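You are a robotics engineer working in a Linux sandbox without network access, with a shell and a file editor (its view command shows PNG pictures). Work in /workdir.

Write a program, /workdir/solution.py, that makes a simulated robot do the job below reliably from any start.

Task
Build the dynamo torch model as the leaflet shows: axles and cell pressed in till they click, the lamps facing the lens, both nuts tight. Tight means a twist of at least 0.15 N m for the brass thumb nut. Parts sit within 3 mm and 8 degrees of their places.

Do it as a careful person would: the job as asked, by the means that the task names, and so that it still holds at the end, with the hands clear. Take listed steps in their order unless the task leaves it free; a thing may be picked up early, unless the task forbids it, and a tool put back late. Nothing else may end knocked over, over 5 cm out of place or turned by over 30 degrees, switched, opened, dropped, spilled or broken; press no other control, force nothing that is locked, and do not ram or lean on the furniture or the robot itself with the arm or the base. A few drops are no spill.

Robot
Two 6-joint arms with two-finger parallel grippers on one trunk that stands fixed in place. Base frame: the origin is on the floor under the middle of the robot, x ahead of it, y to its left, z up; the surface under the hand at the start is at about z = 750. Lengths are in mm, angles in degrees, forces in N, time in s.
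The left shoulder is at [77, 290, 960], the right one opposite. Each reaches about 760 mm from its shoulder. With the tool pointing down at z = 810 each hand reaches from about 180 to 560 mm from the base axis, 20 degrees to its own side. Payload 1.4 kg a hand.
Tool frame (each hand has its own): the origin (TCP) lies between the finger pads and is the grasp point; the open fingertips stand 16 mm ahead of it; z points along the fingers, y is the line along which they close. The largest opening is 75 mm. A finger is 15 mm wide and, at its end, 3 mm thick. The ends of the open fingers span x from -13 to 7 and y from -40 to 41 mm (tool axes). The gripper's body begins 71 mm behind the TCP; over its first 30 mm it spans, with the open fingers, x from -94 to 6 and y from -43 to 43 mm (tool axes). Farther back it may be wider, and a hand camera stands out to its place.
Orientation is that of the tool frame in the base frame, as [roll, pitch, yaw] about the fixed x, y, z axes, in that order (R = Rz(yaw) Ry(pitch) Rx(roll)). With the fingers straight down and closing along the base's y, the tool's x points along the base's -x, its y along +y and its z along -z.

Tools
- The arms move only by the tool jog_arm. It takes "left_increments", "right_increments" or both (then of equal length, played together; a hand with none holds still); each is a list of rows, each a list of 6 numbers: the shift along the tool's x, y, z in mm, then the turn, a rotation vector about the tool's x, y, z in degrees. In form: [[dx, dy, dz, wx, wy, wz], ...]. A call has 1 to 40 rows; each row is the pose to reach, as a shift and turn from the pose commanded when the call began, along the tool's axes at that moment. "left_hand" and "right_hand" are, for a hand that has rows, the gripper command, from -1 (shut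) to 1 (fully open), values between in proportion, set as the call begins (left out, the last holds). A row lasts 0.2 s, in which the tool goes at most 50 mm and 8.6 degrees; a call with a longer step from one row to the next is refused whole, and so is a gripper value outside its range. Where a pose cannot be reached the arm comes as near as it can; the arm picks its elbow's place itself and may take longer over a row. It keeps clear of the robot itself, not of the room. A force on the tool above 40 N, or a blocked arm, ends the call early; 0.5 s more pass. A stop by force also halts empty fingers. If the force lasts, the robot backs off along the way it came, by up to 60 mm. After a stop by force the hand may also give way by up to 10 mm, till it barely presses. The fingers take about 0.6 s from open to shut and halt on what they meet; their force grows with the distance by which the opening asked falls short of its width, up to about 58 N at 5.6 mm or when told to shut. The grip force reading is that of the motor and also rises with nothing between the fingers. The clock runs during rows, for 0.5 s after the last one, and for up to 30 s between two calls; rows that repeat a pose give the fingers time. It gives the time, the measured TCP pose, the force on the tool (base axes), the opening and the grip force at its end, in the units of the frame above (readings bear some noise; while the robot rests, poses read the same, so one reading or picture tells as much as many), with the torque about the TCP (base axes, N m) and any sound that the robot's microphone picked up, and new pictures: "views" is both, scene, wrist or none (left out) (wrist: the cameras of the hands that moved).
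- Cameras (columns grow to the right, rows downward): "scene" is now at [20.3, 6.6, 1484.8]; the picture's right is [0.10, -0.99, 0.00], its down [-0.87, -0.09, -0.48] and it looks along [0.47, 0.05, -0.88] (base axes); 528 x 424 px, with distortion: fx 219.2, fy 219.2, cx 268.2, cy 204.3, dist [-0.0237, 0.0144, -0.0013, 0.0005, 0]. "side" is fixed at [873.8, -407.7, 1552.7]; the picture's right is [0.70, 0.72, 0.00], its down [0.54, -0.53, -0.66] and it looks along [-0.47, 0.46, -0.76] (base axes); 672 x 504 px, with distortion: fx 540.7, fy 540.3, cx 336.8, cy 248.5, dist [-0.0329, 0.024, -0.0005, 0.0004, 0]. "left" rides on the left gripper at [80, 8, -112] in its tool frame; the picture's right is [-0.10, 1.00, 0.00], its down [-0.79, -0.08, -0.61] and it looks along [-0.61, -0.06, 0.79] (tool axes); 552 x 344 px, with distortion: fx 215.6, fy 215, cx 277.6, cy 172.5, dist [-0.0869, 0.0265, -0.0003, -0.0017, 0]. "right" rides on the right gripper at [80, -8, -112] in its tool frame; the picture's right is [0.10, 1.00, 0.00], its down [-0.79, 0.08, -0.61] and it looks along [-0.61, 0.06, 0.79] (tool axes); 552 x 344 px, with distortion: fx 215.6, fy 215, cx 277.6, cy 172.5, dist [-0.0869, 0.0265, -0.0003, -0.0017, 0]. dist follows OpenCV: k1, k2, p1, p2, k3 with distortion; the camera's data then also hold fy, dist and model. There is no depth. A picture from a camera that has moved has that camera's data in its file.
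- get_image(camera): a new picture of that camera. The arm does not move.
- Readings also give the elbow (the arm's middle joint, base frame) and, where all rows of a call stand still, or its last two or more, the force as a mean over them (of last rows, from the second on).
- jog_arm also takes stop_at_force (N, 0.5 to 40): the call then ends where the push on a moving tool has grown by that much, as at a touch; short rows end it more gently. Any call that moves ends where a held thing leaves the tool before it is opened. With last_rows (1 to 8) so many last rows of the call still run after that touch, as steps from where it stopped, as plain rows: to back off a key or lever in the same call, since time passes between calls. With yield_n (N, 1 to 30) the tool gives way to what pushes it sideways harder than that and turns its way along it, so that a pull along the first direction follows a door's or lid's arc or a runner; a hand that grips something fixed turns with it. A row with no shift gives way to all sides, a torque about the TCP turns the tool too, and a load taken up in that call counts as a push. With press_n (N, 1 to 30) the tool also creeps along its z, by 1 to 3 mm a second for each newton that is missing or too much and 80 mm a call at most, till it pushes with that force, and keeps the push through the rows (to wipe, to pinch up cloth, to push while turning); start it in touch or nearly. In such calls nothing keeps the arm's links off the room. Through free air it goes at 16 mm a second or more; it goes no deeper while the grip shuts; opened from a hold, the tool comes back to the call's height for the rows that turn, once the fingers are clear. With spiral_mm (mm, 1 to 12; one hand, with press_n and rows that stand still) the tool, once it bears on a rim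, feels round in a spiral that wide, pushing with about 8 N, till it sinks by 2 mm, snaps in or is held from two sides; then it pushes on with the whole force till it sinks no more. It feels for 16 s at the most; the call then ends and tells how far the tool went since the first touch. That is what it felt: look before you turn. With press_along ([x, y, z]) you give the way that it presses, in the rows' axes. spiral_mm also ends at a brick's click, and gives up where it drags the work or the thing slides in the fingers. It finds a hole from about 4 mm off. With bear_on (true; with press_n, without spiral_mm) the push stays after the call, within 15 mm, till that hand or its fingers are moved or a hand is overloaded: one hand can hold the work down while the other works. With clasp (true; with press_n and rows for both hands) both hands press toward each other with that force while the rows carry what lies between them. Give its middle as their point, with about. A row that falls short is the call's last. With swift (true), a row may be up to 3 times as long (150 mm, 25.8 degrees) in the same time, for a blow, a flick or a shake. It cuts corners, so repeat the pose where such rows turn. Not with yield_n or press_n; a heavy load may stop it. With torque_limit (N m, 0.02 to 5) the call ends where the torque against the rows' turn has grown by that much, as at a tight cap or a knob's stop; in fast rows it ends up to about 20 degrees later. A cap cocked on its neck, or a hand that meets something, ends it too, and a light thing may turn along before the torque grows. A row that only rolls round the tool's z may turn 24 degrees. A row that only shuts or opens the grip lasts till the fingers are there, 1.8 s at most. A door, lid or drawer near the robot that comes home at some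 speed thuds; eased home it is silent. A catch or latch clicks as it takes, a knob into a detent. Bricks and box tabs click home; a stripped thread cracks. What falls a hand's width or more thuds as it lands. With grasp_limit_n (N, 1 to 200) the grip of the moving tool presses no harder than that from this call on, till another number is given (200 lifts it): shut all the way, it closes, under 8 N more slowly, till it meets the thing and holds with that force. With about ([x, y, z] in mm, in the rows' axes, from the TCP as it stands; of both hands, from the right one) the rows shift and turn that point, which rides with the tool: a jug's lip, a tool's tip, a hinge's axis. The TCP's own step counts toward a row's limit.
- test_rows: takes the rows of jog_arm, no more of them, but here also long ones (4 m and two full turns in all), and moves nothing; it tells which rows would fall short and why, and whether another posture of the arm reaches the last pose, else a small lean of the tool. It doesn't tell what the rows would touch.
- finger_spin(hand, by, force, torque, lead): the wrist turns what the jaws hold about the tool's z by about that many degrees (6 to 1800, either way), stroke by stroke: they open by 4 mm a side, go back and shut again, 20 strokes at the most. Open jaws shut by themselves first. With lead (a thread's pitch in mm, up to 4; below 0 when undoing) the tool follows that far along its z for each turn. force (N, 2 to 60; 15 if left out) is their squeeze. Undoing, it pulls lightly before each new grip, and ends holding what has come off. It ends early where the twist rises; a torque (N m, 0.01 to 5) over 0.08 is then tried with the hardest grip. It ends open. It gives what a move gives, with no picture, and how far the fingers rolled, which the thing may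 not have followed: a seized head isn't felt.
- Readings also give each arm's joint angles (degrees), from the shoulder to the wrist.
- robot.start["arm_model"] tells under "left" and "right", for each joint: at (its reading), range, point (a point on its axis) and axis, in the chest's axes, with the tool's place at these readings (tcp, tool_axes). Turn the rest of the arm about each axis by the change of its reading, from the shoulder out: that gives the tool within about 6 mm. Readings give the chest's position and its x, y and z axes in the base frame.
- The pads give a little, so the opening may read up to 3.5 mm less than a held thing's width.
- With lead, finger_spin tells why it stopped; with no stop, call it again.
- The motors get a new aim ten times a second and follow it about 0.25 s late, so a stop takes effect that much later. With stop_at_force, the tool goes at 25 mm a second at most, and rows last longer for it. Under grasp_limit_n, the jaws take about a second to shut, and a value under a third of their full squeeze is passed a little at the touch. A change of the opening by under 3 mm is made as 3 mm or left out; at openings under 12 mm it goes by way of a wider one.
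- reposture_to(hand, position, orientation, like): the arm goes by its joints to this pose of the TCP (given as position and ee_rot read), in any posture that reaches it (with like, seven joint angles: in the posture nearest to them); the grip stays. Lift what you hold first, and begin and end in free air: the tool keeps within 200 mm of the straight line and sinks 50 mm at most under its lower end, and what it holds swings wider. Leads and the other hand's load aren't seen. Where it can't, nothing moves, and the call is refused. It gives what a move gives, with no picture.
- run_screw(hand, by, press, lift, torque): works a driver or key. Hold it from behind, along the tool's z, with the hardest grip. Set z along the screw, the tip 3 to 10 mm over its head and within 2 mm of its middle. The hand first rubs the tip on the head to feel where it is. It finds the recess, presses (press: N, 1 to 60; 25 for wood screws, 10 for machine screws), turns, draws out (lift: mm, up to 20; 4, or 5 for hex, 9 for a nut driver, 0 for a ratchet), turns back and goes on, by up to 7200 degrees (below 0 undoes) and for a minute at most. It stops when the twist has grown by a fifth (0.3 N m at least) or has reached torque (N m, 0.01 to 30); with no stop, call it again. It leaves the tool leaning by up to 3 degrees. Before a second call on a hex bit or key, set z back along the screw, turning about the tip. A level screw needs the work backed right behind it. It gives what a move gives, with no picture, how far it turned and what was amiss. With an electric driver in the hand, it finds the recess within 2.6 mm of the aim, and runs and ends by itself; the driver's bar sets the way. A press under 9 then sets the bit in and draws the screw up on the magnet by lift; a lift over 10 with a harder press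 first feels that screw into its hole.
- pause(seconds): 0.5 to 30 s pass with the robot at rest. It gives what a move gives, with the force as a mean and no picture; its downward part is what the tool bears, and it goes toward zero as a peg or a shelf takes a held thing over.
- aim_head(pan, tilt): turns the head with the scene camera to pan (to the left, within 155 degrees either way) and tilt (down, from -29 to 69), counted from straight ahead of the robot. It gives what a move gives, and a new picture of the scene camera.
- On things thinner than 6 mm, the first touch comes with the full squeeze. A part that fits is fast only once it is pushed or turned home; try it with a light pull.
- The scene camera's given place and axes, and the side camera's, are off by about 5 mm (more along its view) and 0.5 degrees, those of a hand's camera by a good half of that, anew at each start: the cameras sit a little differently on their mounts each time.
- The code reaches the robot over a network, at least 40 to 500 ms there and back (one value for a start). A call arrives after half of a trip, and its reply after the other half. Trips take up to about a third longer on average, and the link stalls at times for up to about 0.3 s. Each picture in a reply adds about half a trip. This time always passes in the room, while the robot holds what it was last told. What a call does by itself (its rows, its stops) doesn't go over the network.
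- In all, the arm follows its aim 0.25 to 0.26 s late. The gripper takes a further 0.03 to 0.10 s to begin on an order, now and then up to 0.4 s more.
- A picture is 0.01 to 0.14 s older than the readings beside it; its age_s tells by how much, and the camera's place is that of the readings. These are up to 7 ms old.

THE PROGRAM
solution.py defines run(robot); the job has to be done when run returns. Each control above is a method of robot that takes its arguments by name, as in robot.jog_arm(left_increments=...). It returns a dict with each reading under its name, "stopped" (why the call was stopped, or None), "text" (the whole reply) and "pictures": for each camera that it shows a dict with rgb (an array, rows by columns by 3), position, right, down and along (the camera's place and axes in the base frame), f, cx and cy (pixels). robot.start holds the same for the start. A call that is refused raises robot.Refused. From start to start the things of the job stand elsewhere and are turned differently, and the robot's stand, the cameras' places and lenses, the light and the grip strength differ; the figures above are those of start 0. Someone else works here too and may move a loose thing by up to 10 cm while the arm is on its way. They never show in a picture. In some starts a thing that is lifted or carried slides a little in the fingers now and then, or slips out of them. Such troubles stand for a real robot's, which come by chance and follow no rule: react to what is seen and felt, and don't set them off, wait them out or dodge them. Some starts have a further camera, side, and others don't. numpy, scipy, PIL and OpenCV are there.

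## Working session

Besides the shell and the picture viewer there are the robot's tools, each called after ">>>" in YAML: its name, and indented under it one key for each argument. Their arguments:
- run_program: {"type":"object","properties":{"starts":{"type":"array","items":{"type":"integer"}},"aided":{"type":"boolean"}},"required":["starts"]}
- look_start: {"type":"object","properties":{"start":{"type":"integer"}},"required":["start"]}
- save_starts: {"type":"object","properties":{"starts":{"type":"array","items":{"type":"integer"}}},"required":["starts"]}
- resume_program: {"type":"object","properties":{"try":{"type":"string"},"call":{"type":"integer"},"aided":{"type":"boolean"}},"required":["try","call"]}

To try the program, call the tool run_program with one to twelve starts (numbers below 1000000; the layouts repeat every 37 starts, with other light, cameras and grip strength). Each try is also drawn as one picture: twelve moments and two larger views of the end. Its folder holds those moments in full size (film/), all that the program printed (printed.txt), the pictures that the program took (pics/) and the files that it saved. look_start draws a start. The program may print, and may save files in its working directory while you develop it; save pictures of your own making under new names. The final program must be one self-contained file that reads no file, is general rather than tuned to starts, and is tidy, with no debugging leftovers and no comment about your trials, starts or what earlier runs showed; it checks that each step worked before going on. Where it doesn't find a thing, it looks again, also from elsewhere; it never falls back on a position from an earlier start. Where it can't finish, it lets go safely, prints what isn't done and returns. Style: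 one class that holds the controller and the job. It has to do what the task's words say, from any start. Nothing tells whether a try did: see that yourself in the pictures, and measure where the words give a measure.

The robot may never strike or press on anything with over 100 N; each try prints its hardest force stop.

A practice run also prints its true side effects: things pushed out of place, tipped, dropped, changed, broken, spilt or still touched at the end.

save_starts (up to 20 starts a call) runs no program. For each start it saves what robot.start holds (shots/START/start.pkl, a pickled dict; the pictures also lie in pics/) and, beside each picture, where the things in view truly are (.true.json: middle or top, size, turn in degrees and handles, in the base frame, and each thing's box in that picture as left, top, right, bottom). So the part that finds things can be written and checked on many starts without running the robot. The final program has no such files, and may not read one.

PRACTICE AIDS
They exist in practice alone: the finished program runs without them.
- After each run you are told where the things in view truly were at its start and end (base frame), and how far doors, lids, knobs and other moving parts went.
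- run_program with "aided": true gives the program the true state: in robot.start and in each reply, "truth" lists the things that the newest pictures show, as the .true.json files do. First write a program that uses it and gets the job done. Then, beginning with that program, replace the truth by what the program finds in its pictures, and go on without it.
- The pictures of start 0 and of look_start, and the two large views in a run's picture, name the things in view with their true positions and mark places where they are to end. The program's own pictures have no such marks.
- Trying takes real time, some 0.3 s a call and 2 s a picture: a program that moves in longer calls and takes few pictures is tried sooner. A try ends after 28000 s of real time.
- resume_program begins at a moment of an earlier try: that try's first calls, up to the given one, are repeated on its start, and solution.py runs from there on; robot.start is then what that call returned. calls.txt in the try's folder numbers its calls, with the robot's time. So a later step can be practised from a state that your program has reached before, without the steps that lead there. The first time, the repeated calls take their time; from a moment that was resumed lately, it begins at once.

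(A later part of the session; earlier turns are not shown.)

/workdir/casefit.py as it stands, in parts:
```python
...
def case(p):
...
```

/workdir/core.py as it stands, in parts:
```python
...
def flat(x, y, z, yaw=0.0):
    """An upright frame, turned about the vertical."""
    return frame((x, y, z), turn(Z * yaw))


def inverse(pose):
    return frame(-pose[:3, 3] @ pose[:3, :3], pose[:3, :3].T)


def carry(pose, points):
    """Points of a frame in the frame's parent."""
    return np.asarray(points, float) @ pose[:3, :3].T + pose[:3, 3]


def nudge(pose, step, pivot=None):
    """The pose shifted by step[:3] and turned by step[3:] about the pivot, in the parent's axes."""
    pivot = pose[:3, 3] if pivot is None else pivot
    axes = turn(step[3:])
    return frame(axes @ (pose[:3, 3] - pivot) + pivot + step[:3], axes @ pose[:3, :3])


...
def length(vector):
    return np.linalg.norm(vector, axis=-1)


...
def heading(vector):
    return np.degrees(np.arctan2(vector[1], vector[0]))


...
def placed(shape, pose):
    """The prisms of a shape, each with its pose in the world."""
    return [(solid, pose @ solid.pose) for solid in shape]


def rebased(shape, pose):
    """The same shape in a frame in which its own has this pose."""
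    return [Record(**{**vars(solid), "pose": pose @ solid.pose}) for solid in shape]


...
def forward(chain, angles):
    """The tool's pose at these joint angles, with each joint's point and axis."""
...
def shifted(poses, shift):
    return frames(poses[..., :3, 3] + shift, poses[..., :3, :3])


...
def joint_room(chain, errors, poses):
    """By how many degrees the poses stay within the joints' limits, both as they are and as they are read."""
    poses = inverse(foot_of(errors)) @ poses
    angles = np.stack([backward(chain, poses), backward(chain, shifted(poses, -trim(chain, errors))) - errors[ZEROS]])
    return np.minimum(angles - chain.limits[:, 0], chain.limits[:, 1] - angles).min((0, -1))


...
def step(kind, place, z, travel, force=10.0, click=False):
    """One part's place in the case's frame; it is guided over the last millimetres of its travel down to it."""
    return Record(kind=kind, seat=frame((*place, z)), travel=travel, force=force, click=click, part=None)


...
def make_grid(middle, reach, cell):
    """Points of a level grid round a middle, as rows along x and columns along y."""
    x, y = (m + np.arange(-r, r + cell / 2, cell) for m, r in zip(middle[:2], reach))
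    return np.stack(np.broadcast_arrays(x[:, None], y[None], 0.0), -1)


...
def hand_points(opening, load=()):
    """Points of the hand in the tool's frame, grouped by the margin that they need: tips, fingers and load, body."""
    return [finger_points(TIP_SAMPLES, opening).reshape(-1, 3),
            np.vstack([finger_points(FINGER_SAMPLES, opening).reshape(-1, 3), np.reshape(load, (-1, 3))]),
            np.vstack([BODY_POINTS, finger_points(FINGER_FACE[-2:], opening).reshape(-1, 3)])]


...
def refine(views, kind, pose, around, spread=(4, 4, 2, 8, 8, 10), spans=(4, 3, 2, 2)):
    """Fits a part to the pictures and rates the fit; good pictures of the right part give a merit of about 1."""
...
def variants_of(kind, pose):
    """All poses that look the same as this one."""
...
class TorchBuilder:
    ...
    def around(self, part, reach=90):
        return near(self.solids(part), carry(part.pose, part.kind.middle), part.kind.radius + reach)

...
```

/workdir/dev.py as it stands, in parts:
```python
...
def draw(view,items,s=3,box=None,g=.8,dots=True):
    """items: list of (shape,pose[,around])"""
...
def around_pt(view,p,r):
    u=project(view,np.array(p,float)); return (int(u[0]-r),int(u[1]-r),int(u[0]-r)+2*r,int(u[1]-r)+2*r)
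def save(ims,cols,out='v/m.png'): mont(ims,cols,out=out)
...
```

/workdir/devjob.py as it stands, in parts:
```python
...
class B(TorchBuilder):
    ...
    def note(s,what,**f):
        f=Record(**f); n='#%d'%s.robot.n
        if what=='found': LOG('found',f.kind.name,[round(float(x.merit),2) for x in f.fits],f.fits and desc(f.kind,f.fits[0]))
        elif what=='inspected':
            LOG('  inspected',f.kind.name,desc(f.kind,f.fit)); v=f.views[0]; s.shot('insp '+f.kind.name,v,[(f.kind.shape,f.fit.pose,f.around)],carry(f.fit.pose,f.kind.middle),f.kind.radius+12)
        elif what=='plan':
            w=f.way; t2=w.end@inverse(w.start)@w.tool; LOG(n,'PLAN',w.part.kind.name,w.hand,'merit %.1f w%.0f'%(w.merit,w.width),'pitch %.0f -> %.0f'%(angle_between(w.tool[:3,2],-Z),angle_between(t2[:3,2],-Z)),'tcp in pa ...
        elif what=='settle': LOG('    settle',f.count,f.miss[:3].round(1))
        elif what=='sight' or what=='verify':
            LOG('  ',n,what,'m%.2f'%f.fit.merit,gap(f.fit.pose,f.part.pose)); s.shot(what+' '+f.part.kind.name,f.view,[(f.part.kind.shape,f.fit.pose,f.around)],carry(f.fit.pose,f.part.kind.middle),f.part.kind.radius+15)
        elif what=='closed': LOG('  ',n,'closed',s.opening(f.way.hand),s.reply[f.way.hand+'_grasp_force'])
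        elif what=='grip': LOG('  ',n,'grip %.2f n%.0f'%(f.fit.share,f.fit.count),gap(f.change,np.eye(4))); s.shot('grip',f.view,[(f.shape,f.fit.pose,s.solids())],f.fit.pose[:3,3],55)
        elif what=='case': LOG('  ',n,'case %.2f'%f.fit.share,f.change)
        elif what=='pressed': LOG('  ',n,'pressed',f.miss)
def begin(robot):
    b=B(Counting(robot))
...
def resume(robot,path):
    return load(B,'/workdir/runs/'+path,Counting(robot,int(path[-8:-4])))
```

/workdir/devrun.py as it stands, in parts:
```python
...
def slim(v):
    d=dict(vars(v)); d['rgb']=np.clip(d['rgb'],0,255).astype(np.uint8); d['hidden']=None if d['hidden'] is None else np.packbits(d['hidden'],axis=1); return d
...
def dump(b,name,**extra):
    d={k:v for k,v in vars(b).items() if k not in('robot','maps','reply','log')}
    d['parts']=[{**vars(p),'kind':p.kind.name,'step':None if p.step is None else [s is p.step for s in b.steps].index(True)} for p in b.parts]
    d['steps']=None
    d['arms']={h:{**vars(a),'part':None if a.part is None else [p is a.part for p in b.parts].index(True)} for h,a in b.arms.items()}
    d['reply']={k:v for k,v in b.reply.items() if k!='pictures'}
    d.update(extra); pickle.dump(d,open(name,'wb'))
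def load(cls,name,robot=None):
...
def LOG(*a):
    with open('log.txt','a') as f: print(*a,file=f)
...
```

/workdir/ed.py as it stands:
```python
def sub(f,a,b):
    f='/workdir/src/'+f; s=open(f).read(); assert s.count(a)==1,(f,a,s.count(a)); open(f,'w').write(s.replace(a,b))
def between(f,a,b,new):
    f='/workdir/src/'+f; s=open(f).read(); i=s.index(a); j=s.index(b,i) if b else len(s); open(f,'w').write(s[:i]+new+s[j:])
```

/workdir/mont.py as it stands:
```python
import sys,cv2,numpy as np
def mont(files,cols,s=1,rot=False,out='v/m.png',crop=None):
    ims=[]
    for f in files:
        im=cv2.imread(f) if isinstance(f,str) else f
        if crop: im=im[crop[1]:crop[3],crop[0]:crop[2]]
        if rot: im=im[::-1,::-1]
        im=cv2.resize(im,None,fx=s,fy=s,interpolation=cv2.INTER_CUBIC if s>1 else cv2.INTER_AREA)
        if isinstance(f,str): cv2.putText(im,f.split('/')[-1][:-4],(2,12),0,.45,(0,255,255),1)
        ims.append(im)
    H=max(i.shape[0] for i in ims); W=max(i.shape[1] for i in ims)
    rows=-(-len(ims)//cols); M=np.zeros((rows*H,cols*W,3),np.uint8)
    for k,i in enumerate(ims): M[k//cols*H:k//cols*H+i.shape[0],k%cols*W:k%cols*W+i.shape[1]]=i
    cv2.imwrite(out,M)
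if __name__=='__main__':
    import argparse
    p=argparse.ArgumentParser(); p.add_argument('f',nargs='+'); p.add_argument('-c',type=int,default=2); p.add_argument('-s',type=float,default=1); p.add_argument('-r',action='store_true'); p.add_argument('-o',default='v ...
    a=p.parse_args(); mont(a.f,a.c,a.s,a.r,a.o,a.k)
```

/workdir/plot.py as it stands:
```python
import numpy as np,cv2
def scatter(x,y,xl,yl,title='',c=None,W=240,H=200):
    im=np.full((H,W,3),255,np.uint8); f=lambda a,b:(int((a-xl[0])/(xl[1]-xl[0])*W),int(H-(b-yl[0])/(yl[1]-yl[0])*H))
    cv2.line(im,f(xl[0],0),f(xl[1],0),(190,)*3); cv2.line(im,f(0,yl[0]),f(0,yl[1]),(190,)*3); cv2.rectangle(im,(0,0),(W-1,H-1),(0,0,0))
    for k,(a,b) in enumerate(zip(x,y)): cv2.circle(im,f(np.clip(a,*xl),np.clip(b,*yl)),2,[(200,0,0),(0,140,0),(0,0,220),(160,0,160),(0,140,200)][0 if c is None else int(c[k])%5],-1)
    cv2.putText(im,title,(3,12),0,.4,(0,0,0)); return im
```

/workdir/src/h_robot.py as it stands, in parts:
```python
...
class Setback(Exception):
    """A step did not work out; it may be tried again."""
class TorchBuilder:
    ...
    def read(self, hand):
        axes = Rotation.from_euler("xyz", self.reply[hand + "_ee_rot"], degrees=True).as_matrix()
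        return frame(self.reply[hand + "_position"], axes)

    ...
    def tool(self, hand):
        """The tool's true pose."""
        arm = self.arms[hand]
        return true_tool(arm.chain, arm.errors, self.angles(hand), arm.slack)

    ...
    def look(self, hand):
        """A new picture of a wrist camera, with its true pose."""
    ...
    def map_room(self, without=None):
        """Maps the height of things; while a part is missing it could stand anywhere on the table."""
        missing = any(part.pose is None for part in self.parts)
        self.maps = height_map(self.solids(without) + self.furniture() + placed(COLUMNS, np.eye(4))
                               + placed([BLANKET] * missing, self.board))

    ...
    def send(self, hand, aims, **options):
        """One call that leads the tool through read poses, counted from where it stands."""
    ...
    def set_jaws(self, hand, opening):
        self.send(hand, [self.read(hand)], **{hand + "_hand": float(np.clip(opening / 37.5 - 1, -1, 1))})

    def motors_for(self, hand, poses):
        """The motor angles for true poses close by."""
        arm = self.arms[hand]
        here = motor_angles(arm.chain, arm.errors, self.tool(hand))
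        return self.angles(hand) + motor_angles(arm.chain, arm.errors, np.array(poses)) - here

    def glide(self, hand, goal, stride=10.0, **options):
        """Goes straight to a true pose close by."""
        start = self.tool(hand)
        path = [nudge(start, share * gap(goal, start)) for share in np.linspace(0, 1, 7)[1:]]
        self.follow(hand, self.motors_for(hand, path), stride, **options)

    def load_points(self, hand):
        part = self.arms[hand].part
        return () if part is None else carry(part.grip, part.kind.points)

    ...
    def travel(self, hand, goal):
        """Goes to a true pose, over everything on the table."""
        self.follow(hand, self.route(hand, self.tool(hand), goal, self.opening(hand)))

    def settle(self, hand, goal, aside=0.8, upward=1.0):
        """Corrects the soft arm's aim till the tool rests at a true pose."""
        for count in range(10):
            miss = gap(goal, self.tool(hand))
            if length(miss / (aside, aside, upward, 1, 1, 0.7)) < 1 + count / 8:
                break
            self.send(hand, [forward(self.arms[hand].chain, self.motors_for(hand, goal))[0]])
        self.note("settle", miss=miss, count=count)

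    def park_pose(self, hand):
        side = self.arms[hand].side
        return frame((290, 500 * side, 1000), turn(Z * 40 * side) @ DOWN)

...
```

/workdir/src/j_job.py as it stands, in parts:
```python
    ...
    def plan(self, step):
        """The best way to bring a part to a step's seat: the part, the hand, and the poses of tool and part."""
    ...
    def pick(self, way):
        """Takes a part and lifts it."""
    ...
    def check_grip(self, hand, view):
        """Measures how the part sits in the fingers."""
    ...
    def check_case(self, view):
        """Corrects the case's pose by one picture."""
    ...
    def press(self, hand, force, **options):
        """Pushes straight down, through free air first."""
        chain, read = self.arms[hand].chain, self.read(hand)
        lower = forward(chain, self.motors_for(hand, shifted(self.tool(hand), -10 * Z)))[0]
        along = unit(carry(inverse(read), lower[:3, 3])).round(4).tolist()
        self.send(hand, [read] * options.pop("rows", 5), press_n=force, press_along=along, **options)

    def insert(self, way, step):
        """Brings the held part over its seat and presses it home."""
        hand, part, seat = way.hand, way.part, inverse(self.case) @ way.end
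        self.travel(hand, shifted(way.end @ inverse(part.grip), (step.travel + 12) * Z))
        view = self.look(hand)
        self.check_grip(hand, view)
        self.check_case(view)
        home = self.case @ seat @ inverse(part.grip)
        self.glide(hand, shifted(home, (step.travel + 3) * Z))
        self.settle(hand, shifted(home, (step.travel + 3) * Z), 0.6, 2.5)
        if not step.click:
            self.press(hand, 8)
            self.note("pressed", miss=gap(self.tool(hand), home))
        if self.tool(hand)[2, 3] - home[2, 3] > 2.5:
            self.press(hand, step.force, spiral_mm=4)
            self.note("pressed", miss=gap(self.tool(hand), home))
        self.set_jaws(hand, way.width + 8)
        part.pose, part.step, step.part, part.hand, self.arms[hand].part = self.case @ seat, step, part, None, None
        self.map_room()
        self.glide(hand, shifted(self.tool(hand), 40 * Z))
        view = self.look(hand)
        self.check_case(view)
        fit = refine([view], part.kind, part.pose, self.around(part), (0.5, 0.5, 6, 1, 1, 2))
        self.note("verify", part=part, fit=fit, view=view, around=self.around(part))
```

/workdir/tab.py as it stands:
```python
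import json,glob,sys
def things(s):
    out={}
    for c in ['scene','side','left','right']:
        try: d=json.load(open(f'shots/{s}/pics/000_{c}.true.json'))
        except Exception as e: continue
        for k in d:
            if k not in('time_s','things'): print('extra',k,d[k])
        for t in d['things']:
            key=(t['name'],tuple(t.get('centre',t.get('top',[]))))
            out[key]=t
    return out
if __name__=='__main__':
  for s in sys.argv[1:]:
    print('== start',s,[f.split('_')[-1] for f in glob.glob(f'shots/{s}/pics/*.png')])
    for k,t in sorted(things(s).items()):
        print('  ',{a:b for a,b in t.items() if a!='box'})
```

>>> resume_program:
  try: "020_start2"
  call: 244
  aided: true

```text
start 2: the program ran to its end; ended at 778 s after 309 calls; force stops 0; side effects: model flywheel is still touched; picture: runs/024_start2/film.png
truly, at the start (base frame, mm): torch model case middle [355.0, 195.0, 805.0], turned -90.0 degrees; toothed lever middle [254.0, 465.0, 765.0], turned -153.0 degrees; black pinion middle [367.0, 535.0, 772.0], turned -90.0 degrees; copper coil middle [392.0, 410.0, 766.0], turned -90.0 degrees; model flywheel middle [522.0, 382.0, 766.0], turned 148.0 degrees; short white pinion middle [226.0, 234.0, 767.0], turned 179.0 degrees; yellow gear middle [467.0, 515.0, 769.0], turned -90.0 degrees; red switch block middle [237.0, 84.0, 770.0], turned 71.0 degrees; lamp board middle [251.0, -16.0, 780.0], turned -123.0 degrees; model reflector middle [391.0, -77.0, 778.0], turned 160.0 degrees; model lens middle [337.0, -145.0, 780.0], turned -90.0 degrees; spacer sleeve middle [339.0, -59.0, 784.0], turned 63.0 degrees; spacer sleeve middle [452.0, -75.0, 784.0], turned -94.0 degrees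; clear cover middle [492.0, 195.0, 776.0], turned -90.0 degrees; steel axle middle [487.0, -20.0, 787.0], turned -90.0 degrees; steel axle middle [487.0, -75.0, 787.0], turned -90.0 degrees
truly, at the end (base frame, mm): torch model case middle [355.0, 195.0, 805.0], turned -90.0 degrees; toothed lever middle [254.0, 465.0, 765.0], turned -153.0 degrees; black pinion middle [367.0, 535.0, 772.0], turned -90.0 degrees; copper coil middle [387.0, 213.0, 792.0], turned 134.0 degrees; model flywheel middle [390.0, 212.0, 838.0], turned 74.0 degrees; short white pinion middle [226.0, 234.0, 767.0], turned 179.0 degrees; yellow gear middle [467.0, 515.0, 769.0], turned -90.0 degrees; red switch block middle [237.0, 84.0, 770.0], turned 71.0 degrees; lamp board middle [251.0, -16.0, 780.0], turned -123.0 degrees; model reflector middle [391.0, -77.0, 778.0], turned 160.0 degrees; model lens middle [337.0, -145.0, 780.0], turned -90.0 degrees; spacer sleeve middle [339.0, -59.0, 784.0], turned 63.0 degrees; spacer sleeve middle [452.0, -75.0, 784.0], turned -94.0 degrees; clear cover middle [492.0, 195.0, 776.0], turned -90.0 degrees; steel axle middle [373.0, 266.0, 805.0], turned 25.0 degrees; steel axle middle [387.0, 213.0, 805.0], turned -30.0 degrees
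```

```bash
cd /workdir; grep -v '^[0-9]' runs/024_start2/log.txt | cut -c1-150; cat > t55.py <<'EOF'
from t40 import *
from plot import scatter
o=pickle.load(open(sys.argv[1]+'/peck.pkl','rb')); A=np.array([x[0] for x in o]); C=np.array([x[1] for x in o]); F=np.array([x[2] for x in o])
for a,c,f in list(zip(A,C,F))[:16]: print(a[:3].round(1),c.round(1),f)
print(np.sort(C[:,2]).round(1)); k=(C[:,2]<-1.2)*2
save([scatter(A[:,0],A[:,1],(-4,4),(-4,4),'before',k,360,360),scatter(C[:,0],C[:,1],(-4,4),(-4,4),'after',k,360,360),scatter(C[:,2],F[:,2],(-7,2),(-5,20),'z,F',k,360,360)],3)
EOF
python t55.py runs/024_start2
```

```text
#244 PLAN flywheel left merit 5.3 w54 pitch 0 -> 0 tcp in part [ 0.  0. -7.]
   #247 sight m1.06 [ 2.26  0.04 -0.   -0.   -0.    0.  ]
    settle 1 [-0.3 -1.1  0. ]
    settle 5 [ 0.   0.7 -0.6]
   #256 closed 51.6 53.9
   #259 grip 0.91 n124 [ 0.1  -0.    0.31 -0.17  0.65  0.01]
   #259 case 0.84 [ 0.54 -0.47 -0.58 -0.01  0.19 -0.12]
   #359 grip 0.89 n122 [-0.05  0.01  0.22 -0.16 -0.31  0.01]
   #359 case 0.82 [ 0.01  0.63 -0.1   0.01 -0.03  0.09]
   #459 grip 0.89 n123 [-0.16  0.02  0.17 -0.07 -0.1   0.01]
   #459 case 0.82 [-0.12  0.08  0.28 -0.05 -0.02  0.03]
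   #553 grip 0.90 n125 [-0.12  0.    0.14 -0.03 -0.03  0.01]
   #553 case 0.79 [ 0.07  0.37 -0.11  0.06 -0.    0.02]
[-0.1  2.4  2.3] [ 1.2  1.9  0.3  0.1 -0.4  0.1] [-0.1  0.1  3. ]
[-3.9  2.9  1.7] [-3.4  2.7  0.7  0.1 -0.1  0.2] [-0.5 -0.4  2.4]
[ 0.  -0.8  2.8] [ 0.1 -1.4 -3.6  0.  -0.4  0.2] [-0.1  0.  -0.3]
[ 2.2 -1.9  2.9] [ 2.3 -1.4  0.4  0.  -0.4  0.1] [1.1 1.2 5.9]
[ 0.2 -1.3  2.1] [ 2.6 -2.2  0.7 -0.1 -0.5  0.3] [-0.8  1.1  2.8]
[-1.1  0.1  1.2] [ 0.3 -0.1 -1.4  0.1 -0.2  0.3] [-0.2 -0.7  0.2]
[-1.3  0.9  1.9] [ 0.2  0.1  0.3 -0.3 -0.4  0.2] [ 0.7 -0.7  4.3]
[-0.8  0.9  3.5] [ 1.5  0.4 -2.1 -0.2 -0.3  0.3] [-1.5 -0.3  0.5]
[-1.4 -0.3  2.4] [-2.5 -0.1  0.5 -0.   0.2  0.3] [0.2 0.7 4.2]
[-0.3 -1.5  3.5] [-1.1 -1.5  0.3 -0.  -0.1  0.3] [-1.1  0.9  3.5]
[ 1.7 -2.   3.8] [ 2.2 -2.3  0.2 -0.1 -0.4  0.1] [-0.9  0.5  4.3]
[0.8 2.  2.3] [ 0.2  2.3  0.5 -0.1 -0.   0.2] [ 0.5 -0.3  3.6]
[3.5 0.9 2.9] [ 2.8  0.9  0.4 -0.2 -0.4  0.3] [-0.8  0.4  4. ]
[ 0.9 -0.9  2.2] [ 0.7 -1.4 -2.5  0.1 -0.3  0.3] [-0.3  0.1 -0.3]
[-1.1  2.1  2.7] [-0.7  2.3  0.6  0.1 -0.   0.3] [ 1.  -0.2  3.5]
[ 0.4 -2.2  2.5] [ 0.2 -1.9 -6.5  0.2 -0.2  0.2] [ 0.1  0.  -2. ]
[-6.5 -3.6 -3.2 -2.6 -2.5 -2.4 -2.4 -2.1 -1.4 -0.2 -0.2 -0.2 -0.2 -0.2 -0.1 -0.1 -0.1 -0.1 -0.1 -0.1 -0.  -0.  -0.  -0.  -0.  -0.  -0.   0.   0.   0.   0.   0.1  0.1
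  0.1  0.1  0.1  0.1  0.1  0.1  0.2  0.2  0.2  0.3  0.3  0.3  0.3  0.3  0.3  0.3  0.4  0.4  0.4  0.4  0.5  0.5  0.5  0.5  0.6  0.7  0.7]
```

View /workdir/v/m.png

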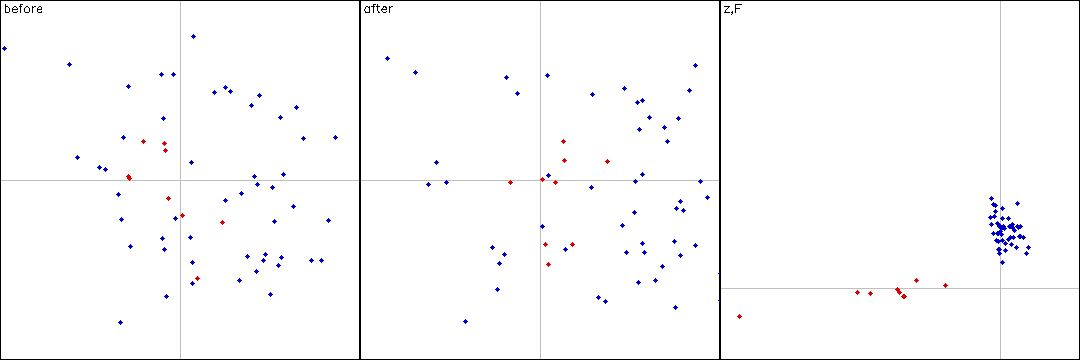

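```bash
cd /workdir
cat > e1.py <<'EOF'
from ed import *
between('h_robot.py','''    def settle(''','''    def park_pose''','''    def move_by(self, hand, step, rows=1):
        """Nudges the tool in one call; what it bears on keeps it from getting there."""
        poses = [nudge(self.tool(hand), share * np.r_[step, 0, 0, 0][:6]) for share in np.arange(1, rows + 1) / rows]
        self.send(hand, forward(self.arms[hand].chain, self.motors_for(hand, poses))[0])

    def settle(self, hand, goal, aside=0.8, upward=1.0, tries=9):
        """Corrects the soft arm's aim till the fingertips, and what they hold, rest where they should."""
        points = np.vstack([hand_points(30)[0], np.reshape(self.load_points(hand), (-1, 3))])
        for count in range(tries):
            miss = carry(goal, points) - carry(self.tool(hand), points)
            if length(miss / (aside, aside, upward)).max() < 1.2 + count / 8:
                break
            self.move_by(hand, gap(goal, self.tool(hand)))
        self.note("settle", miss=gap(goal, self.tool(hand)), count=count)

''')
between('j_job.py','''    def insert(''','',
'''    def offset(self, hand, seat):
        """How far the held part is from a seat."""
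        return gap(self.tool(hand) @ self.arms[hand].part.grip, seat)

    def sink(self, hand, seat, level):
        """Lowers the held part to a level over its seat; False if it lands on something, with a few newtons."""
        owed = 0.0
        while owed < 7:
            height = self.offset(hand, seat)[2]
            if height < level:
                return True
            way = min(height - level + 3, 7) if owed < 3 else 3
            self.move_by(hand, -way * Z, 2)
            sunk = height - self.offset(hand, seat)[2]
            owed = max(owed + way - sunk, 0) if sunk < 2.5 else min(way - sunk, 3)
        self.landing = self.offset(hand, seat)
        self.note("landed", offset=self.landing, force=self.reply[hand + "_wrist_force"])
        self.move_by(hand, (owed - 2) * Z)
        return False

    def engage(self, hand, seat, step):
        """Feels for the way in: where the held part lands on the rim, it is lifted and tried at the likeliest place."""
        grip, places = self.arms[hand].part.grip, make_grid((0, 0), (4, 4), 0.25).reshape(-1, 3)
        chance = np.exp(-length(places) ** 2 / 1.3) + 0.05 * np.exp(-length(places) ** 2 / 10)
        catches = np.exp(-(length(places[:, None] - places) / 1.1) ** 4)
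        drift = np.zeros(3)
        for count in range(12):
            aim = places[np.argmax(catches @ chance)] - drift + (step.travel + 2.5) * Z
            self.settle(hand, nudge(seat, np.r_[aim, 0, 0, 0]) @ inverse(grip), 0.6, 1.5, 5)
            start = self.offset(hand, seat)
            if self.sink(hand, seat, step.travel - 2.2):
                return True
            drift += ((self.landing - start)[:3] * (1, 1, 0) - drift) / (count + 2)
            chance *= 1 - 0.8 * np.exp(-(length((places - self.landing[:3])[:, :2]) / 1.1) ** 4)
            self.move_by(hand, 5 * Z)
        return False

    def insert(self, way, step):
        """Brings the held part over its seat and presses it home."""
        hand, part, place = way.hand, way.part, inverse(self.case) @ way.end
        self.travel(hand, shifted(way.end @ inverse(part.grip), (step.travel + 10) * Z))
        for _ in range(3):
            view = self.look(hand)
            self.check_grip(hand, view)
            self.check_case(view)
            seat = self.case @ place
            if self.engage(hand, seat, step):
                break
            self.settle(hand, shifted(seat @ inverse(part.grip), (step.travel + 5) * Z), 2, 2)
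        else:
            raise Setback("no way in")
        self.sink(hand, seat, -3)
        if step.click:
            self.press(hand, step.force)
        self.note("pressed", miss=self.offset(hand, seat))
        if self.offset(hand, seat)[2] > 4:
            raise Setback("stuck")
        self.set_jaws(hand, way.width + 8)
        part.pose, part.step, step.part, part.hand, self.arms[hand].part = seat, step, part, None, None
        self.map_room()
        self.glide(hand, shifted(self.tool(hand), 40 * Z))
        view = self.look(hand)
        self.check_case(view)
        fit = refine([view], part.kind, part.pose, self.around(part), (0.5, 0.5, 6, 1, 1, 2))
        self.note("verify", part=part, fit=fit, view=view, around=self.around(part))
''')
s=open('devjob.py').read()
s=s.replace("elif what=='settle': LOG('    settle',f.count,f.miss[:3].round(1))","elif what=='landed': LOG('    landed',f.offset.round(1),f.force[2])")
open('devjob.py','w').write(s)
EOF
python e1.py; cat > solution.py <<'EOF'
import os; os.environ['OPENBLAS_NUM_THREADS']='1'
exec(open('/workdir/devjob.py').read())
def run(robot):
    b=resume(robot,'020_start2/s0244.pkl')
    p=[p for p in b.parts if p.kind is BLACK_PINION][0]; p.pose=flat(*carry(p.pose,p.kind.middle)[:2],760)
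    for st in b.steps[4:17]:
        way=b.plan(st); b.pick(way); dump(b,'s%04d.pkl'%b.robot.n); b.insert(way,st); dump(b,'s%04d.pkl'%b.robot.n)
EOF
```

```text
(no output)
```

>>> resume_program:
  try: "020_start2"
  call: 244
  aided: true

```text
start 2: the program crashed; ended at 722 s after 270 calls; force stops 0; side effects: model drive is still touched; picture: runs/025_start2/film.png
truly, at the start (base frame, mm): torch model case middle [355.0, 195.0, 805.0], turned -90.0 degrees; toothed lever middle [254.0, 465.0, 765.0], turned -153.0 degrees; black pinion middle [367.0, 535.0, 772.0], turned -90.0 degrees; copper coil middle [392.0, 410.0, 766.0], turned -90.0 degrees; model flywheel middle [522.0, 382.0, 766.0], turned 148.0 degrees; short white pinion middle [226.0, 234.0, 767.0], turned 179.0 degrees; yellow gear middle [467.0, 515.0, 769.0], turned -90.0 degrees; red switch block middle [237.0, 84.0, 770.0], turned 71.0 degrees; lamp board middle [251.0, -16.0, 780.0], turned -123.0 degrees; model reflector middle [391.0, -77.0, 778.0], turned 160.0 degrees; model lens middle [337.0, -145.0, 780.0], turned -90.0 degrees; spacer sleeve middle [339.0, -59.0, 784.0], turned 63.0 degrees; spacer sleeve middle [452.0, -75.0, 784.0], turned -94.0 degrees; clear cover middle [492.0, 195.0, 776.0], turned -90.0 degrees; steel axle middle [487.0, -20.0, 787.0], turned -90.0 degrees; steel axle middle [487.0, -75.0, 787.0], turned -90.0 degrees
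truly, at the end (base frame, mm): torch model case middle [355.0, 195.0, 805.0], turned -90.0 degrees; toothed lever middle [254.0, 465.0, 765.0], turned -153.0 degrees; black pinion middle [373.0, 267.0, 849.0], turned -60.0 degrees; copper coil middle [387.0, 213.0, 792.0], turned 134.0 degrees; model flywheel middle [522.0, 382.0, 766.0], turned 148.0 degrees; short white pinion middle [226.0, 234.0, 767.0], turned 179.0 degrees; yellow gear middle [467.0, 515.0, 769.0], turned -90.0 degrees; red switch block middle [237.0, 84.0, 770.0], turned 71.0 degrees; lamp board middle [251.0, -16.0, 780.0], turned -123.0 degrees; model reflector middle [391.0, -77.0, 778.0], turned 160.0 degrees; model lens middle [337.0, -145.0, 780.0], turned -90.0 degrees; spacer sleeve middle [339.0, -59.0, 784.0], turned 63.0 degrees; spacer sleeve middle [452.0, -75.0, 784.0], turned -94.0 degrees; clear cover middle [492.0, 195.0, 776.0], turned -90.0 degrees; steel axle middle [372.0, 265.0, 805.0], turned 25.0 degrees; steel axle middle [387.0, 213.0, 805.0], turned -30.0 degrees
Traceback (most recent call last):
  File "solution.py", line 7, in run
    way=b.plan(st); b.pick(way); dump(b,'s%04d.pkl'%b.robot.n); b.insert(way,st); dump(b,'s%04d.pkl'%b.robot.n)
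                                                                ~~~~~~~~^^^^^^^^
  File "/workdir/core.py", line 1695, in insert
    raise Setback("no way in")
<run_path>.Setback: no way in
```

```bash
cd /workdir; cat runs/025_start2/log.txt | cut -c1-170
```

```text
#244 PLAN black pinion left merit 6.5 w23 pitch 0 -> 0 tcp in part [0. 0. 2.]
   #247 sight m0.79 [-0.94 -0.07 -0.   -0.   -0.    0.  ]
   #256 closed 22.3 53.6
   #259 grip 0.50 n35 [ 0.42 -0.1  -0.04  0.    0.86  0.  ]
   #259 case 0.82 [ 0.5   0.11 -0.67  0.04  0.29  0.01]
    landed [ 1.1  0.8 45.8  0.1 -0.2  0.3] 5.2
    landed [-0.2 -1.1 45.8  0.2 -0.3 -0.2] 8.8
    landed [-0.3 -0.5 46.2  0.1 -0.3  0.1] 6.4
    landed [ 1.2  1.  46.  -0.1 -0.8  0. ] 5.9
    landed [ 0.6  0.2 45.7  0.3 -0.6 -0. ] 7.6
    landed [ 0.4 -0.1 46.3 -0.  -0.5  0. ] 5.2
    landed [-1.2  0.4 46.3 -0.  -0.5 -0.1] 4.4
    landed [-0.1  1.1 45.9 -0.1 -0.4  0.1] 3.4
    landed [ 0.9 -1.1 46.   0.2 -0.  -0.1] 6.0
    landed [-1.9 -0.3 45.8 -0.  -0.6  0.1] 8.6
    landed [-0.2  0.6 45.6 -0.3 -0.2 -0.1] 8.1
    landed [ 0.8 -1.2 46.  -0.1  0.  -0.1] 4.2
   #348 grip 0.55 n39 [ 0.69 -0.02 -0.01 -0.    2.8   0.  ]
   #348 case 0.80 [ 0.12  0.02  0.29 -0.1   0.07  0.03]
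    landed [ 1.8 -0.7 46.5  0.  -0.5  0. ] 5.7
    landed [-0.8 -1.5 46.  -0.4  0.2 -0.2] 5.3
    landed [ 0.3  0.8 46.4 -0.3 -0.3  0.1] 4.9
    landed [-0.9  0.9 46.6 -0.2 -0.4 -0.1] 3.0
    landed [-0.8 -1.4 45.8 -0.6 -0.1 -0. ] 8.0
    landed [ 1.2  0.6 46.3  0.2 -0.3 -0. ] 5.6
    landed [ 1.2  0.3 46.5  0.1 -0.2 -0. ] 5.3
    landed [ 1.5  0.5 46.6  0.  -0.4  0. ] 6.4
    landed [ 0.1  0.5 46.2  0.  -0.7 -0. ] 5.6
    landed [-0.5 -0.6 46.2 -0.2 -0.   0. ] 4.7
    landed [-0.2 -0.8 46.3 -0.2 -0.3  0.2] 4.7
    landed [-2.1  0.3 45.9 -0.6 -0.2 -0. ] 5.3
   #433 grip 0.52 n36 [ 0.1   0.03 -0.04  0.01  0.32  0.  ]
   #433 case 0.81 [ 0.05  0.76  0.02  0.09 -0.11  0.06]
    landed [ 0.2 -1.9 46.  -0.3 -0.   0. ] 7.0
    landed [ 1.5  1.5 46.3 -0.  -0.7  0.2] 5.9
    landed [ 2.4  0.8 46.4 -0.1 -0.6  0.1] 5.3
    landed [-0.2  1.  46.2 -0.  -0.1  0.2] 5.1
    landed [-0.6 -0.2 46.2  0.1  0.1 -0. ] 4.7
    landed [-0.9  0.  46.1 -0.  -0.1  0.1] 5.7
    landed [ 0.4  0.2 46.4  0.1 -0.3  0.1] 4.0
    landed [ 0.2 -1.3 46.2 -0.3 -0.4 -0.3] 7.2
    landed [ 0.8 -0.3 46.4 -0.  -0.2  0.2] 5.9
    landed [-1.7 -1.4 46.1 -0.3 -0.6  0.1] 5.8
    landed [-0.4  2.1 46.  -0.2 -0.3  0.1] 3.5
    landed [-0.1  0.8 46.1 -0.3 -0.1  0. ] 5.0
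```

```bash
cd /workdir; python - <<'EOF'
import cv2,glob
from mont import mont
F=sorted(glob.glob('runs/025_start2/pics/*left.png')); print(F)
ims=[cv2.resize(cv2.imread(f)[120:210,232:322],None,fx=4,fy=4,interpolation=cv2.INTER_CUBIC) for f in F[1:5]]
ims=[(255*(i/255)**.55).astype('uint8') for i in ims]
ims+=[cv2.resize(cv2.imread(f),(360,360)) for f in sorted(glob.glob('runs/025_start2/dbg/*'))]
mont(ims,4,out='v/m.png')
EOF
```

```text
['runs/025_start2/pics/284_left.png', 'runs/025_start2/pics/287_left.png', 'runs/025_start2/pics/299_left.png', 'runs/025_start2/pics/391_left.png', 'runs/025_start2/pics/479_left.png']
```

View /workdir/v/m.png

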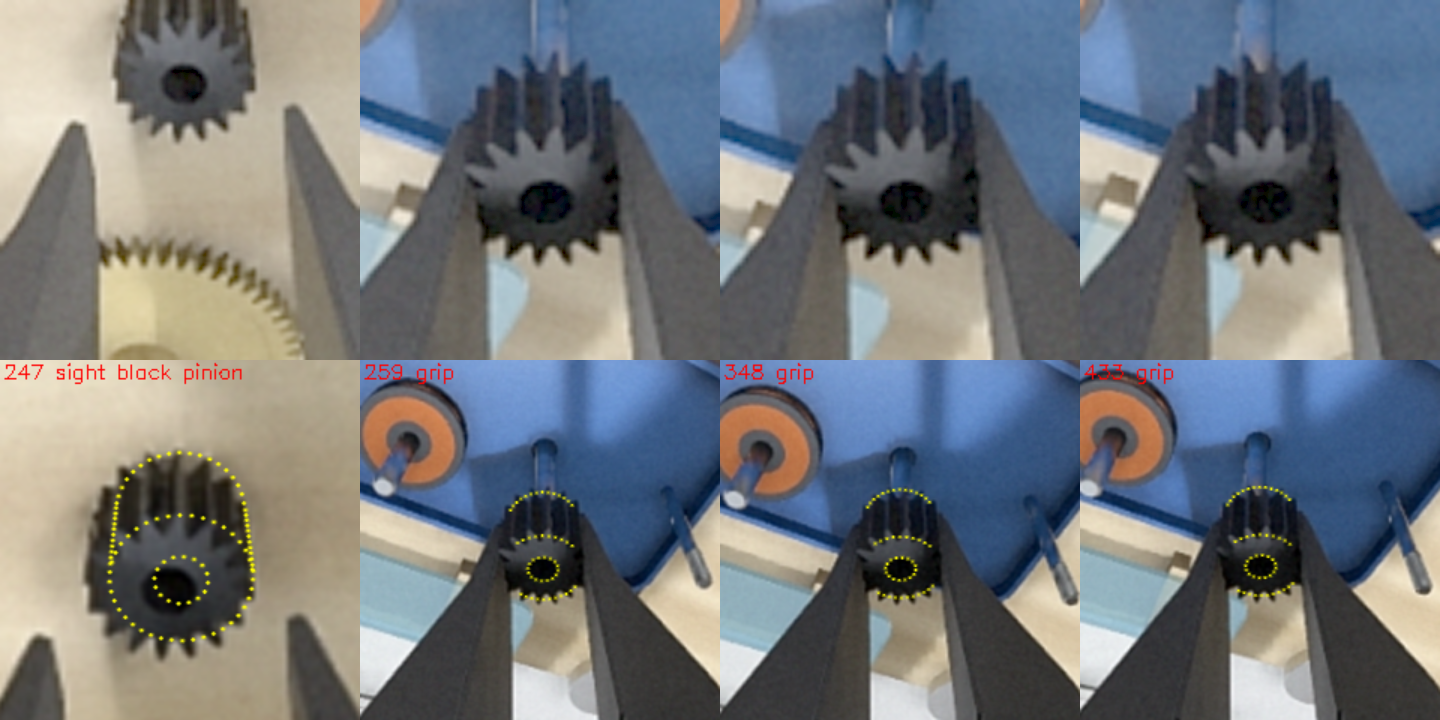

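```bash
cd /workdir; ls runs/025_start2/*.pkl; cat > solution.py <<'EOF'
import os; os.environ['OPENBLAS_NUM_THREADS']='1'
exec(open('/workdir/devjob.py').read())
def run(robot):
    b=resume(robot,'025_start2/s0257.pkl'); st=b.steps[4]; rng=np.random.default_rng(1); hand='left'; arm=b.arms[hand]; part=arm.part
    V=variants_of(part.kind,b.case@st.seat); T=V@inverse(part.grip); ok=T[:,2,2]<-.9; k=np.argmax(np.where(ok,joint_room(arm.chain,arm.errors,T),-99)); place=inverse(b.case)@V[k]
    b.travel(hand,shifted(V[k]@inverse(part.grip),56*Z)); view=b.look(hand); b.check_grip(hand,view); b.check_case(view)
    top=shifted(b.case@place,46*Z); note=b.note; b.note=lambda *a,**k:None
    def w(): return b.offset(hand,top)
    def rows(steps,**o):
        t=b.tool(hand); piv=(t@part.grip)[:3,3]; b.send(hand,forward(arm.chain,b.motors_for(hand,[nudge(t,np.r_[s,0,0,0][:6],piv) for s in steps]))[0],**o)
    def hover(o,rot=(0,0,0),z=3):
        while w()[2]<2: b.move_by(hand,6*Z)
        b.settle(hand,nudge(top,np.r_[o,z,rot])@inverse(part.grip),.6,1.5,6)
    def result(name,o):
        a=w(); ok=b.sink(hand,top,-5); LOG(name,np.round(o,1),'->',a.round(1),'IN' if ok else 'out',w()[:3].round(1))
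    for trial in range(5):
        o=rng.normal(size=2); o*=1.3/length(o)
        hover(o)
        if not b.sink(hand,top,-2.2):
            b.move_by(hand,-3*Z); s=np.arange(1,41); r=3.5*np.sin(s/41*np.pi)**.7
            for rep in range(2):
                rows([np.r_[r[k]*np.cos(s[k]*.7),r[k]*np.sin(s[k]*.7),0] for k in range(40)]); LOG('    rub',w().round(1),b.reply[hand+'_wrist_force'])
                if w()[2]<-1.5: break
        result('rub',o)
        d=np.r_[np.cos(trial*1.3),np.sin(trial*1.3),0]; rot=np.cross(Z,d)*10
        hover(o+2.5*d[:2],rot,4); b.sink(hand,top,-2.2); LOG('    tilt landed',w().round(1)); b.move_by(hand,-3*Z)
        rows([-d*k*.8 for k in range(1,11)]); LOG('    slid',w().round(1),b.reply[hand+'_wrist_force'])
        rows([np.r_[-Z*k*.15,-rot*k/10] for k in range(1,11)]); LOG('    righted',w().round(1),b.reply[hand+'_wrist_force'])
        result('tilt',o)
        if trial<3:
            hover(o); b.press(hand,5,spiral_mm=6); result('spiral',o)
        hover((0,0),z=6); b.note=note; b.check_grip(hand,b.look(hand)); b.note=lambda *a,**k:None
EOF
```

```text
runs/025_start2/s0257.pkl
```

>>> resume_program:
  try: "025_start2"
  call: 257
  aided: true

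```text
start 2: the program crashed; ended at 510 s after 14 calls; force stops 0; side effects: model drive is still touched; picture: runs/026_start2/film.png
truly, at the start (base frame, mm): torch model case middle [355.0, 195.0, 805.0], turned -90.0 degrees; toothed lever middle [254.0, 465.0, 765.0], turned -153.0 degrees; black pinion middle [367.0, 535.0, 772.0], turned -90.0 degrees; copper coil middle [392.0, 410.0, 766.0], turned -90.0 degrees; model flywheel middle [522.0, 382.0, 766.0], turned 148.0 degrees; short white pinion middle [226.0, 234.0, 767.0], turned 179.0 degrees; yellow gear middle [467.0, 515.0, 769.0], turned -90.0 degrees; red switch block middle [237.0, 84.0, 770.0], turned 71.0 degrees; lamp board middle [251.0, -16.0, 780.0], turned -123.0 degrees; model reflector middle [391.0, -77.0, 778.0], turned 160.0 degrees; model lens middle [337.0, -145.0, 780.0], turned -90.0 degrees; spacer sleeve middle [339.0, -59.0, 784.0], turned 63.0 degrees; spacer sleeve middle [452.0, -75.0, 784.0], turned -94.0 degrees; clear cover middle [492.0, 195.0, 776.0], turned -90.0 degrees; steel axle middle [487.0, -20.0, 787.0], turned -90.0 degrees; steel axle middle [487.0, -75.0, 787.0], turned -90.0 degrees
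truly, at the end (base frame, mm): torch model case middle [355.0, 195.0, 805.0], turned -90.0 degrees; toothed lever middle [254.0, 465.0, 765.0], turned -153.0 degrees; black pinion middle [371.0, 268.0, 851.0], turned -165.0 degrees; copper coil middle [387.0, 213.0, 792.0], turned 134.0 degrees; model flywheel middle [522.0, 382.0, 766.0], turned 148.0 degrees; short white pinion middle [226.0, 234.0, 767.0], turned 179.0 degrees; yellow gear middle [467.0, 515.0, 769.0], turned -90.0 degrees; red switch block middle [237.0, 84.0, 770.0], turned 71.0 degrees; lamp board middle [251.0, -16.0, 780.0], turned -123.0 degrees; model reflector middle [391.0, -77.0, 778.0], turned 160.0 degrees; model lens middle [337.0, -145.0, 780.0], turned -90.0 degrees; spacer sleeve middle [339.0, -59.0, 784.0], turned 63.0 degrees; spacer sleeve middle [452.0, -75.0, 784.0], turned -94.0 degrees; clear cover middle [492.0, 195.0, 776.0], turned -90.0 degrees; steel axle middle [372.0, 266.0, 805.0], turned 25.0 degrees; steel axle middle [387.0, 213.0, 805.0], turned -30.0 degrees
Traceback (most recent call last):
  File "solution.py", line 26, in run
    hover(o+2.5*d[:2],rot,4); b.sink(hand,top,-2.2); LOG('    tilt landed',w().round(1)); b.move_by(hand,-3*Z)
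    ~~~~~^^^^^^^^^^^^^^^^^^^
  File "solution.py", line 13, in hover
    b.settle(hand,nudge(top,np.r_[o,z,rot])@inverse(part.grip),.6,1.5,6)
    ~~~~~~~~^^^^^^^^^^^^^^^^^^^^^^^^^^^^^^^^^^^^^^^^^^^^^^^^^^^^^^^^^^^^
  File "/workdir/core.py", line 1335, in settle
    self.move_by(hand, gap(goal, self.tool(hand)))
    ~~~~~~~~~~~~^^^^^^^^^^^^^^^^^^^^^^^^^^^^^^^^^^
  File "/workdir/core.py", line 1326, in move_by
    self.send(hand, forward(self.arms[hand].chain, self.motors_for(hand, poses))[0])
    ~~~~~~~~~^^^^^^^^^^^^^^^^^^^^^^^^^^^^^^^^^^^^^^^^^^^^^^^^^^^^^^^^^^^^^^^^^^^^^^^
  File "/workdir/core.py", line 1251, in send
    self.reply = self.robot.jog_arm(**{hand + "_increments": rows.round(3).tolist()}, **options)
                 ~~~~~~~~~~~~~~~~~~^^^^^^^^^^^^^^^^^^^^^^^^^^^^^^^^^^^^^^^^^^^^^^^^^^^^^^^^^^^^^
  File "<string>", line 7, in call
Refused: row 1 steps farther than a row can; nothing moved
```

```bash
cd /workdir; cat runs/026_start2/log.txt | cut -c1-210
```

```text
   #259 grip 0.61 n41 [ 0.32 -0.11  0.05 -0.    1.22 -0.  ]
   #259 case 0.82 [ 0.09  0.01 -0.73 -0.03 -0.13 -0.1 ]
    rub [ 1.9  4.  -4.7 -0.   0.1  0.4] [-0.2, -0.2, -0.3]
rub [0.5 1.2] -> [ 1.9  4.  -4.7 -0.   0.1  0.4] IN [ 0.7  3.9 -7. ]
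```

```bash
cd /workdir
python - <<'EOF'
s=open('devjob.py').read()
s=s.replace("elif what=='case': LOG('  ',n,'case %.2f'%f.fit.share,f.change)","""elif what=='case':
            LOG('  ',n,'case %.2f'%f.fit.share,f.change); os.makedirs('dbg',exist_ok=True)
            h=min(HANDS,key=lambda h:length(s.tool(h)[:3,3]-f.view.pose[:3,3])); dump(s,'dbg/c%04d.pkl'%s.robot.n,views=[slim(Record(**{**vars(f.view),'solids':[]}))],fitted=f.fit.pose,hand=h)""")
open('devjob.py','w').write(s)
EOF
cat > solution.py <<'EOF'
import os; os.environ['OPENBLAS_NUM_THREADS']='1'
exec(open('/workdir/devjob.py').read())
def run(robot):
    b=resume(robot,'025_start2/s0257.pkl'); st=b.steps[4]; rng=np.random.default_rng(1); hand='left'; arm=b.arms[hand]; part=arm.part
    V=variants_of(part.kind,b.case@st.seat); T=V@inverse(part.grip); ok=T[:,2,2]<-.9; room=np.where(ok,joint_room(arm.chain,arm.errors,T),-99)
    K=[np.argmax(room)]+list(np.flatnonzero(room>8)[::4]); places=inverse(b.case)@V; note=b.note
    for k in K:
        b.travel(hand,shifted(V[k]@inverse(part.grip),56*Z)); view=b.look(hand); b.note=note; b.check_grip(hand,view); b.check_case(view); b.note=lambda *a,**k:None
        top=shifted(b.case@places[k],46*Z); LOG('tool x heading %.0f'%heading(T[k][:3,0]),[ (t.get('name'),t.get('middle')) for t in b.reply['truth'] if 'axle' in str(t) or 'black' in str(t)][:3], (b.tool(hand)@part.grip)[:3,3],top[:3,3])
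        def w(): return b.offset(hand,top)
        def rows(steps,**o):
            t=b.tool(hand); piv=(t@part.grip)[:3,3]; b.send(hand,forward(arm.chain,b.motors_for(hand,[nudge(t,np.r_[s,0,0,0][:6],piv) for s in steps]))[0],**o)
        b.settle(hand,shifted(top,3*Z)@inverse(part.grip),.6,1.5,6)
        if not b.sink(hand,top,-2.2):
            LOG('  landed',w().round(1)); b.move_by(hand,-3*Z); s=np.arange(1,41); r=3.5*np.sin(s/41*np.pi)**.7
            for rep in range(3):
                rows([np.r_[r[k]*np.cos(s[k]*.7),r[k]*np.sin(s[k]*.7),0] for k in range(40)]); LOG('    rub',w().round(1),b.reply[hand+'_wrist_force'])
                if w()[2]<-1.5: break
        if b.sink(hand,top,-5):
            for d in (X,-X,-X,X,Y,-Y,-Y,Y): b.move_by(hand,4*d); LOG('     play',w()[:3].round(1),b.reply[hand+'_wrist_force'])
        while w()[2]<4: b.move_by(hand,6*Z)
EOF
```

```text
(no output)
```

>>> resume_program:
  try: "025_start2"
  call: 257
  aided: true

```text
start 2: the program crashed; ended at 492 s after 2 calls; force stops 0; side effects: model drive is still touched; picture: runs/027_start2/film.png
truly, at the start (base frame, mm): torch model case middle [355.0, 195.0, 805.0], turned -90.0 degrees; toothed lever middle [254.0, 465.0, 765.0], turned -153.0 degrees; black pinion middle [367.0, 535.0, 772.0], turned -90.0 degrees; copper coil middle [392.0, 410.0, 766.0], turned -90.0 degrees; model flywheel middle [522.0, 382.0, 766.0], turned 148.0 degrees; short white pinion middle [226.0, 234.0, 767.0], turned 179.0 degrees; yellow gear middle [467.0, 515.0, 769.0], turned -90.0 degrees; red switch block middle [237.0, 84.0, 770.0], turned 71.0 degrees; lamp board middle [251.0, -16.0, 780.0], turned -123.0 degrees; model reflector middle [391.0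, -77.0, 778.0], turned 160.0 degrees; model lens middle [337.0, -145.0, 780.0], turned -90.0 degrees; spacer sleeve middle [339.0, -59.0, 784.0], turned 63.0 degrees; spacer sleeve middle [452.0, -75.0, 784.0], turned -94.0 degrees; clear cover middle [492.0, 195.0, 776.0], turned -90.0 degrees; steel axle middle [487.0, -20.0, 787.0], turned -90.0 degrees; steel axle middle [487.0, -75.0, 787.0], turned -90.0 degrees
truly, at the end (base frame, mm): torch model case middle [355.0, 195.0, 805.0], turned -90.0 degrees; toothed lever middle [254.0, 465.0, 765.0], turned -153.0 degrees; black pinion middle [372.0, 265.0, 856.0], turned -165.0 degrees; copper coil middle [387.0, 213.0, 792.0], turned 134.0 degrees; model flywheel middle [522.0, 382.0, 766.0], turned 148.0 degrees; short white pinion middle [226.0, 234.0, 767.0], turned 179.0 degrees; yellow gear middle [467.0, 515.0, 769.0], turned -90.0 degrees; red switch block middle [237.0, 84.0, 770.0], turned 71.0 degrees; lamp board middle [251.0, -16.0, 780.0], turned -123.0 degrees; model reflector middle [391.0, -77.0, 778.0], turned 160.0 degrees; model lens middle [337.0, -145.0, 780.0], turned -90.0 degrees; spacer sleeve middle [339.0, -59.0, 784.0], turned 63.0 degrees; spacer sleeve middle [452.0, -75.0, 784.0], turned -94.0 degrees; clear cover middle [492.0, 195.0, 776.0], turned -90.0 degrees; steel axle middle [373.0, 266.0, 805.0], turned 25.0 degrees; steel axle middle [387.0, 213.0, 805.0], turned -30.0 degrees
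Traceback (most recent call last):
  File "solution.py", line 8, in run
    b.travel(hand,shifted(V[k]@inverse(part.grip),56*Z)); view=b.look(hand); b.note=note; b.check_grip(hand,view); b.check_case(view); b.note=lambda *a,**k:None
                                                                                                                   ~~~~~~~~~~~~^^^^^^
  File "/workdir/core.py", line 1631, in check_case
    self.note("case", fit=fit, view=view, shape=shape, change=gap(fit.pose, self.case))
    ~~~~~~~~~^^^^^^^^^^^^^^^^^^^^^^^^^^^^^^^^^^^^^^^^^^^^^^^^^^^^^^^^^^^^^^^^^^^^^^^^^^
  File "<string>", line 30, in note
  File "<string>", line 18, in dump
_pickle.PicklingError: Can't pickle <class '<run_path>.B'>: import of module '<run_path>' failed
```

```bash
cd /workdir; cat runs/027_start2/log.txt | cut -c1-250; cat > t56.py <<'EOF'
from t40 import *
ims=[]
for f in sys.argv[2:]:
    b=load(B,f); v=b.views[0]; p=b.arms[b.hand].part; T=b.tool(b.hand)
    shape=CASE+[s for q in b.parts if q.step is not None for s in rebased(q.kind.shape,inverse(b.case)@q.pose)]
    it=[(shape,b.fitted,placed(p.kind.shape,T@p.grip) if p else [])]+([(p.kind.shape,T@p.grip)] if p else [])
    r=int(sys.argv[1]); im=draw(v,it,220/r,around_pt(v,carry(T,(0,0,30)),r)); cv2.putText(im,f[-9:-4],(2,12),0,.45,(0,0,255)); ims.append(im)
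save(ims,3)
EOF
python t56.py 75 runs/027_start2/dbg/c*.pkl
```

```text
   #259 grip 0.58 n38 [ 0.6  -0.11 -0.03 -0.    1.27  0.01]
   #259 case 0.83 [-0.08  0.   -0.64 -0.06 -0.09 -0.13]Traceback (most recent call last):
  File "/workdir/t56.py", line 4, in <module>
    b=load(B,f); v=b.views[0]; p=b.arms[b.hand].part; T=b.tool(b.hand)
  File "<string>", line 20, in load
EOFError: Ran out of input
```

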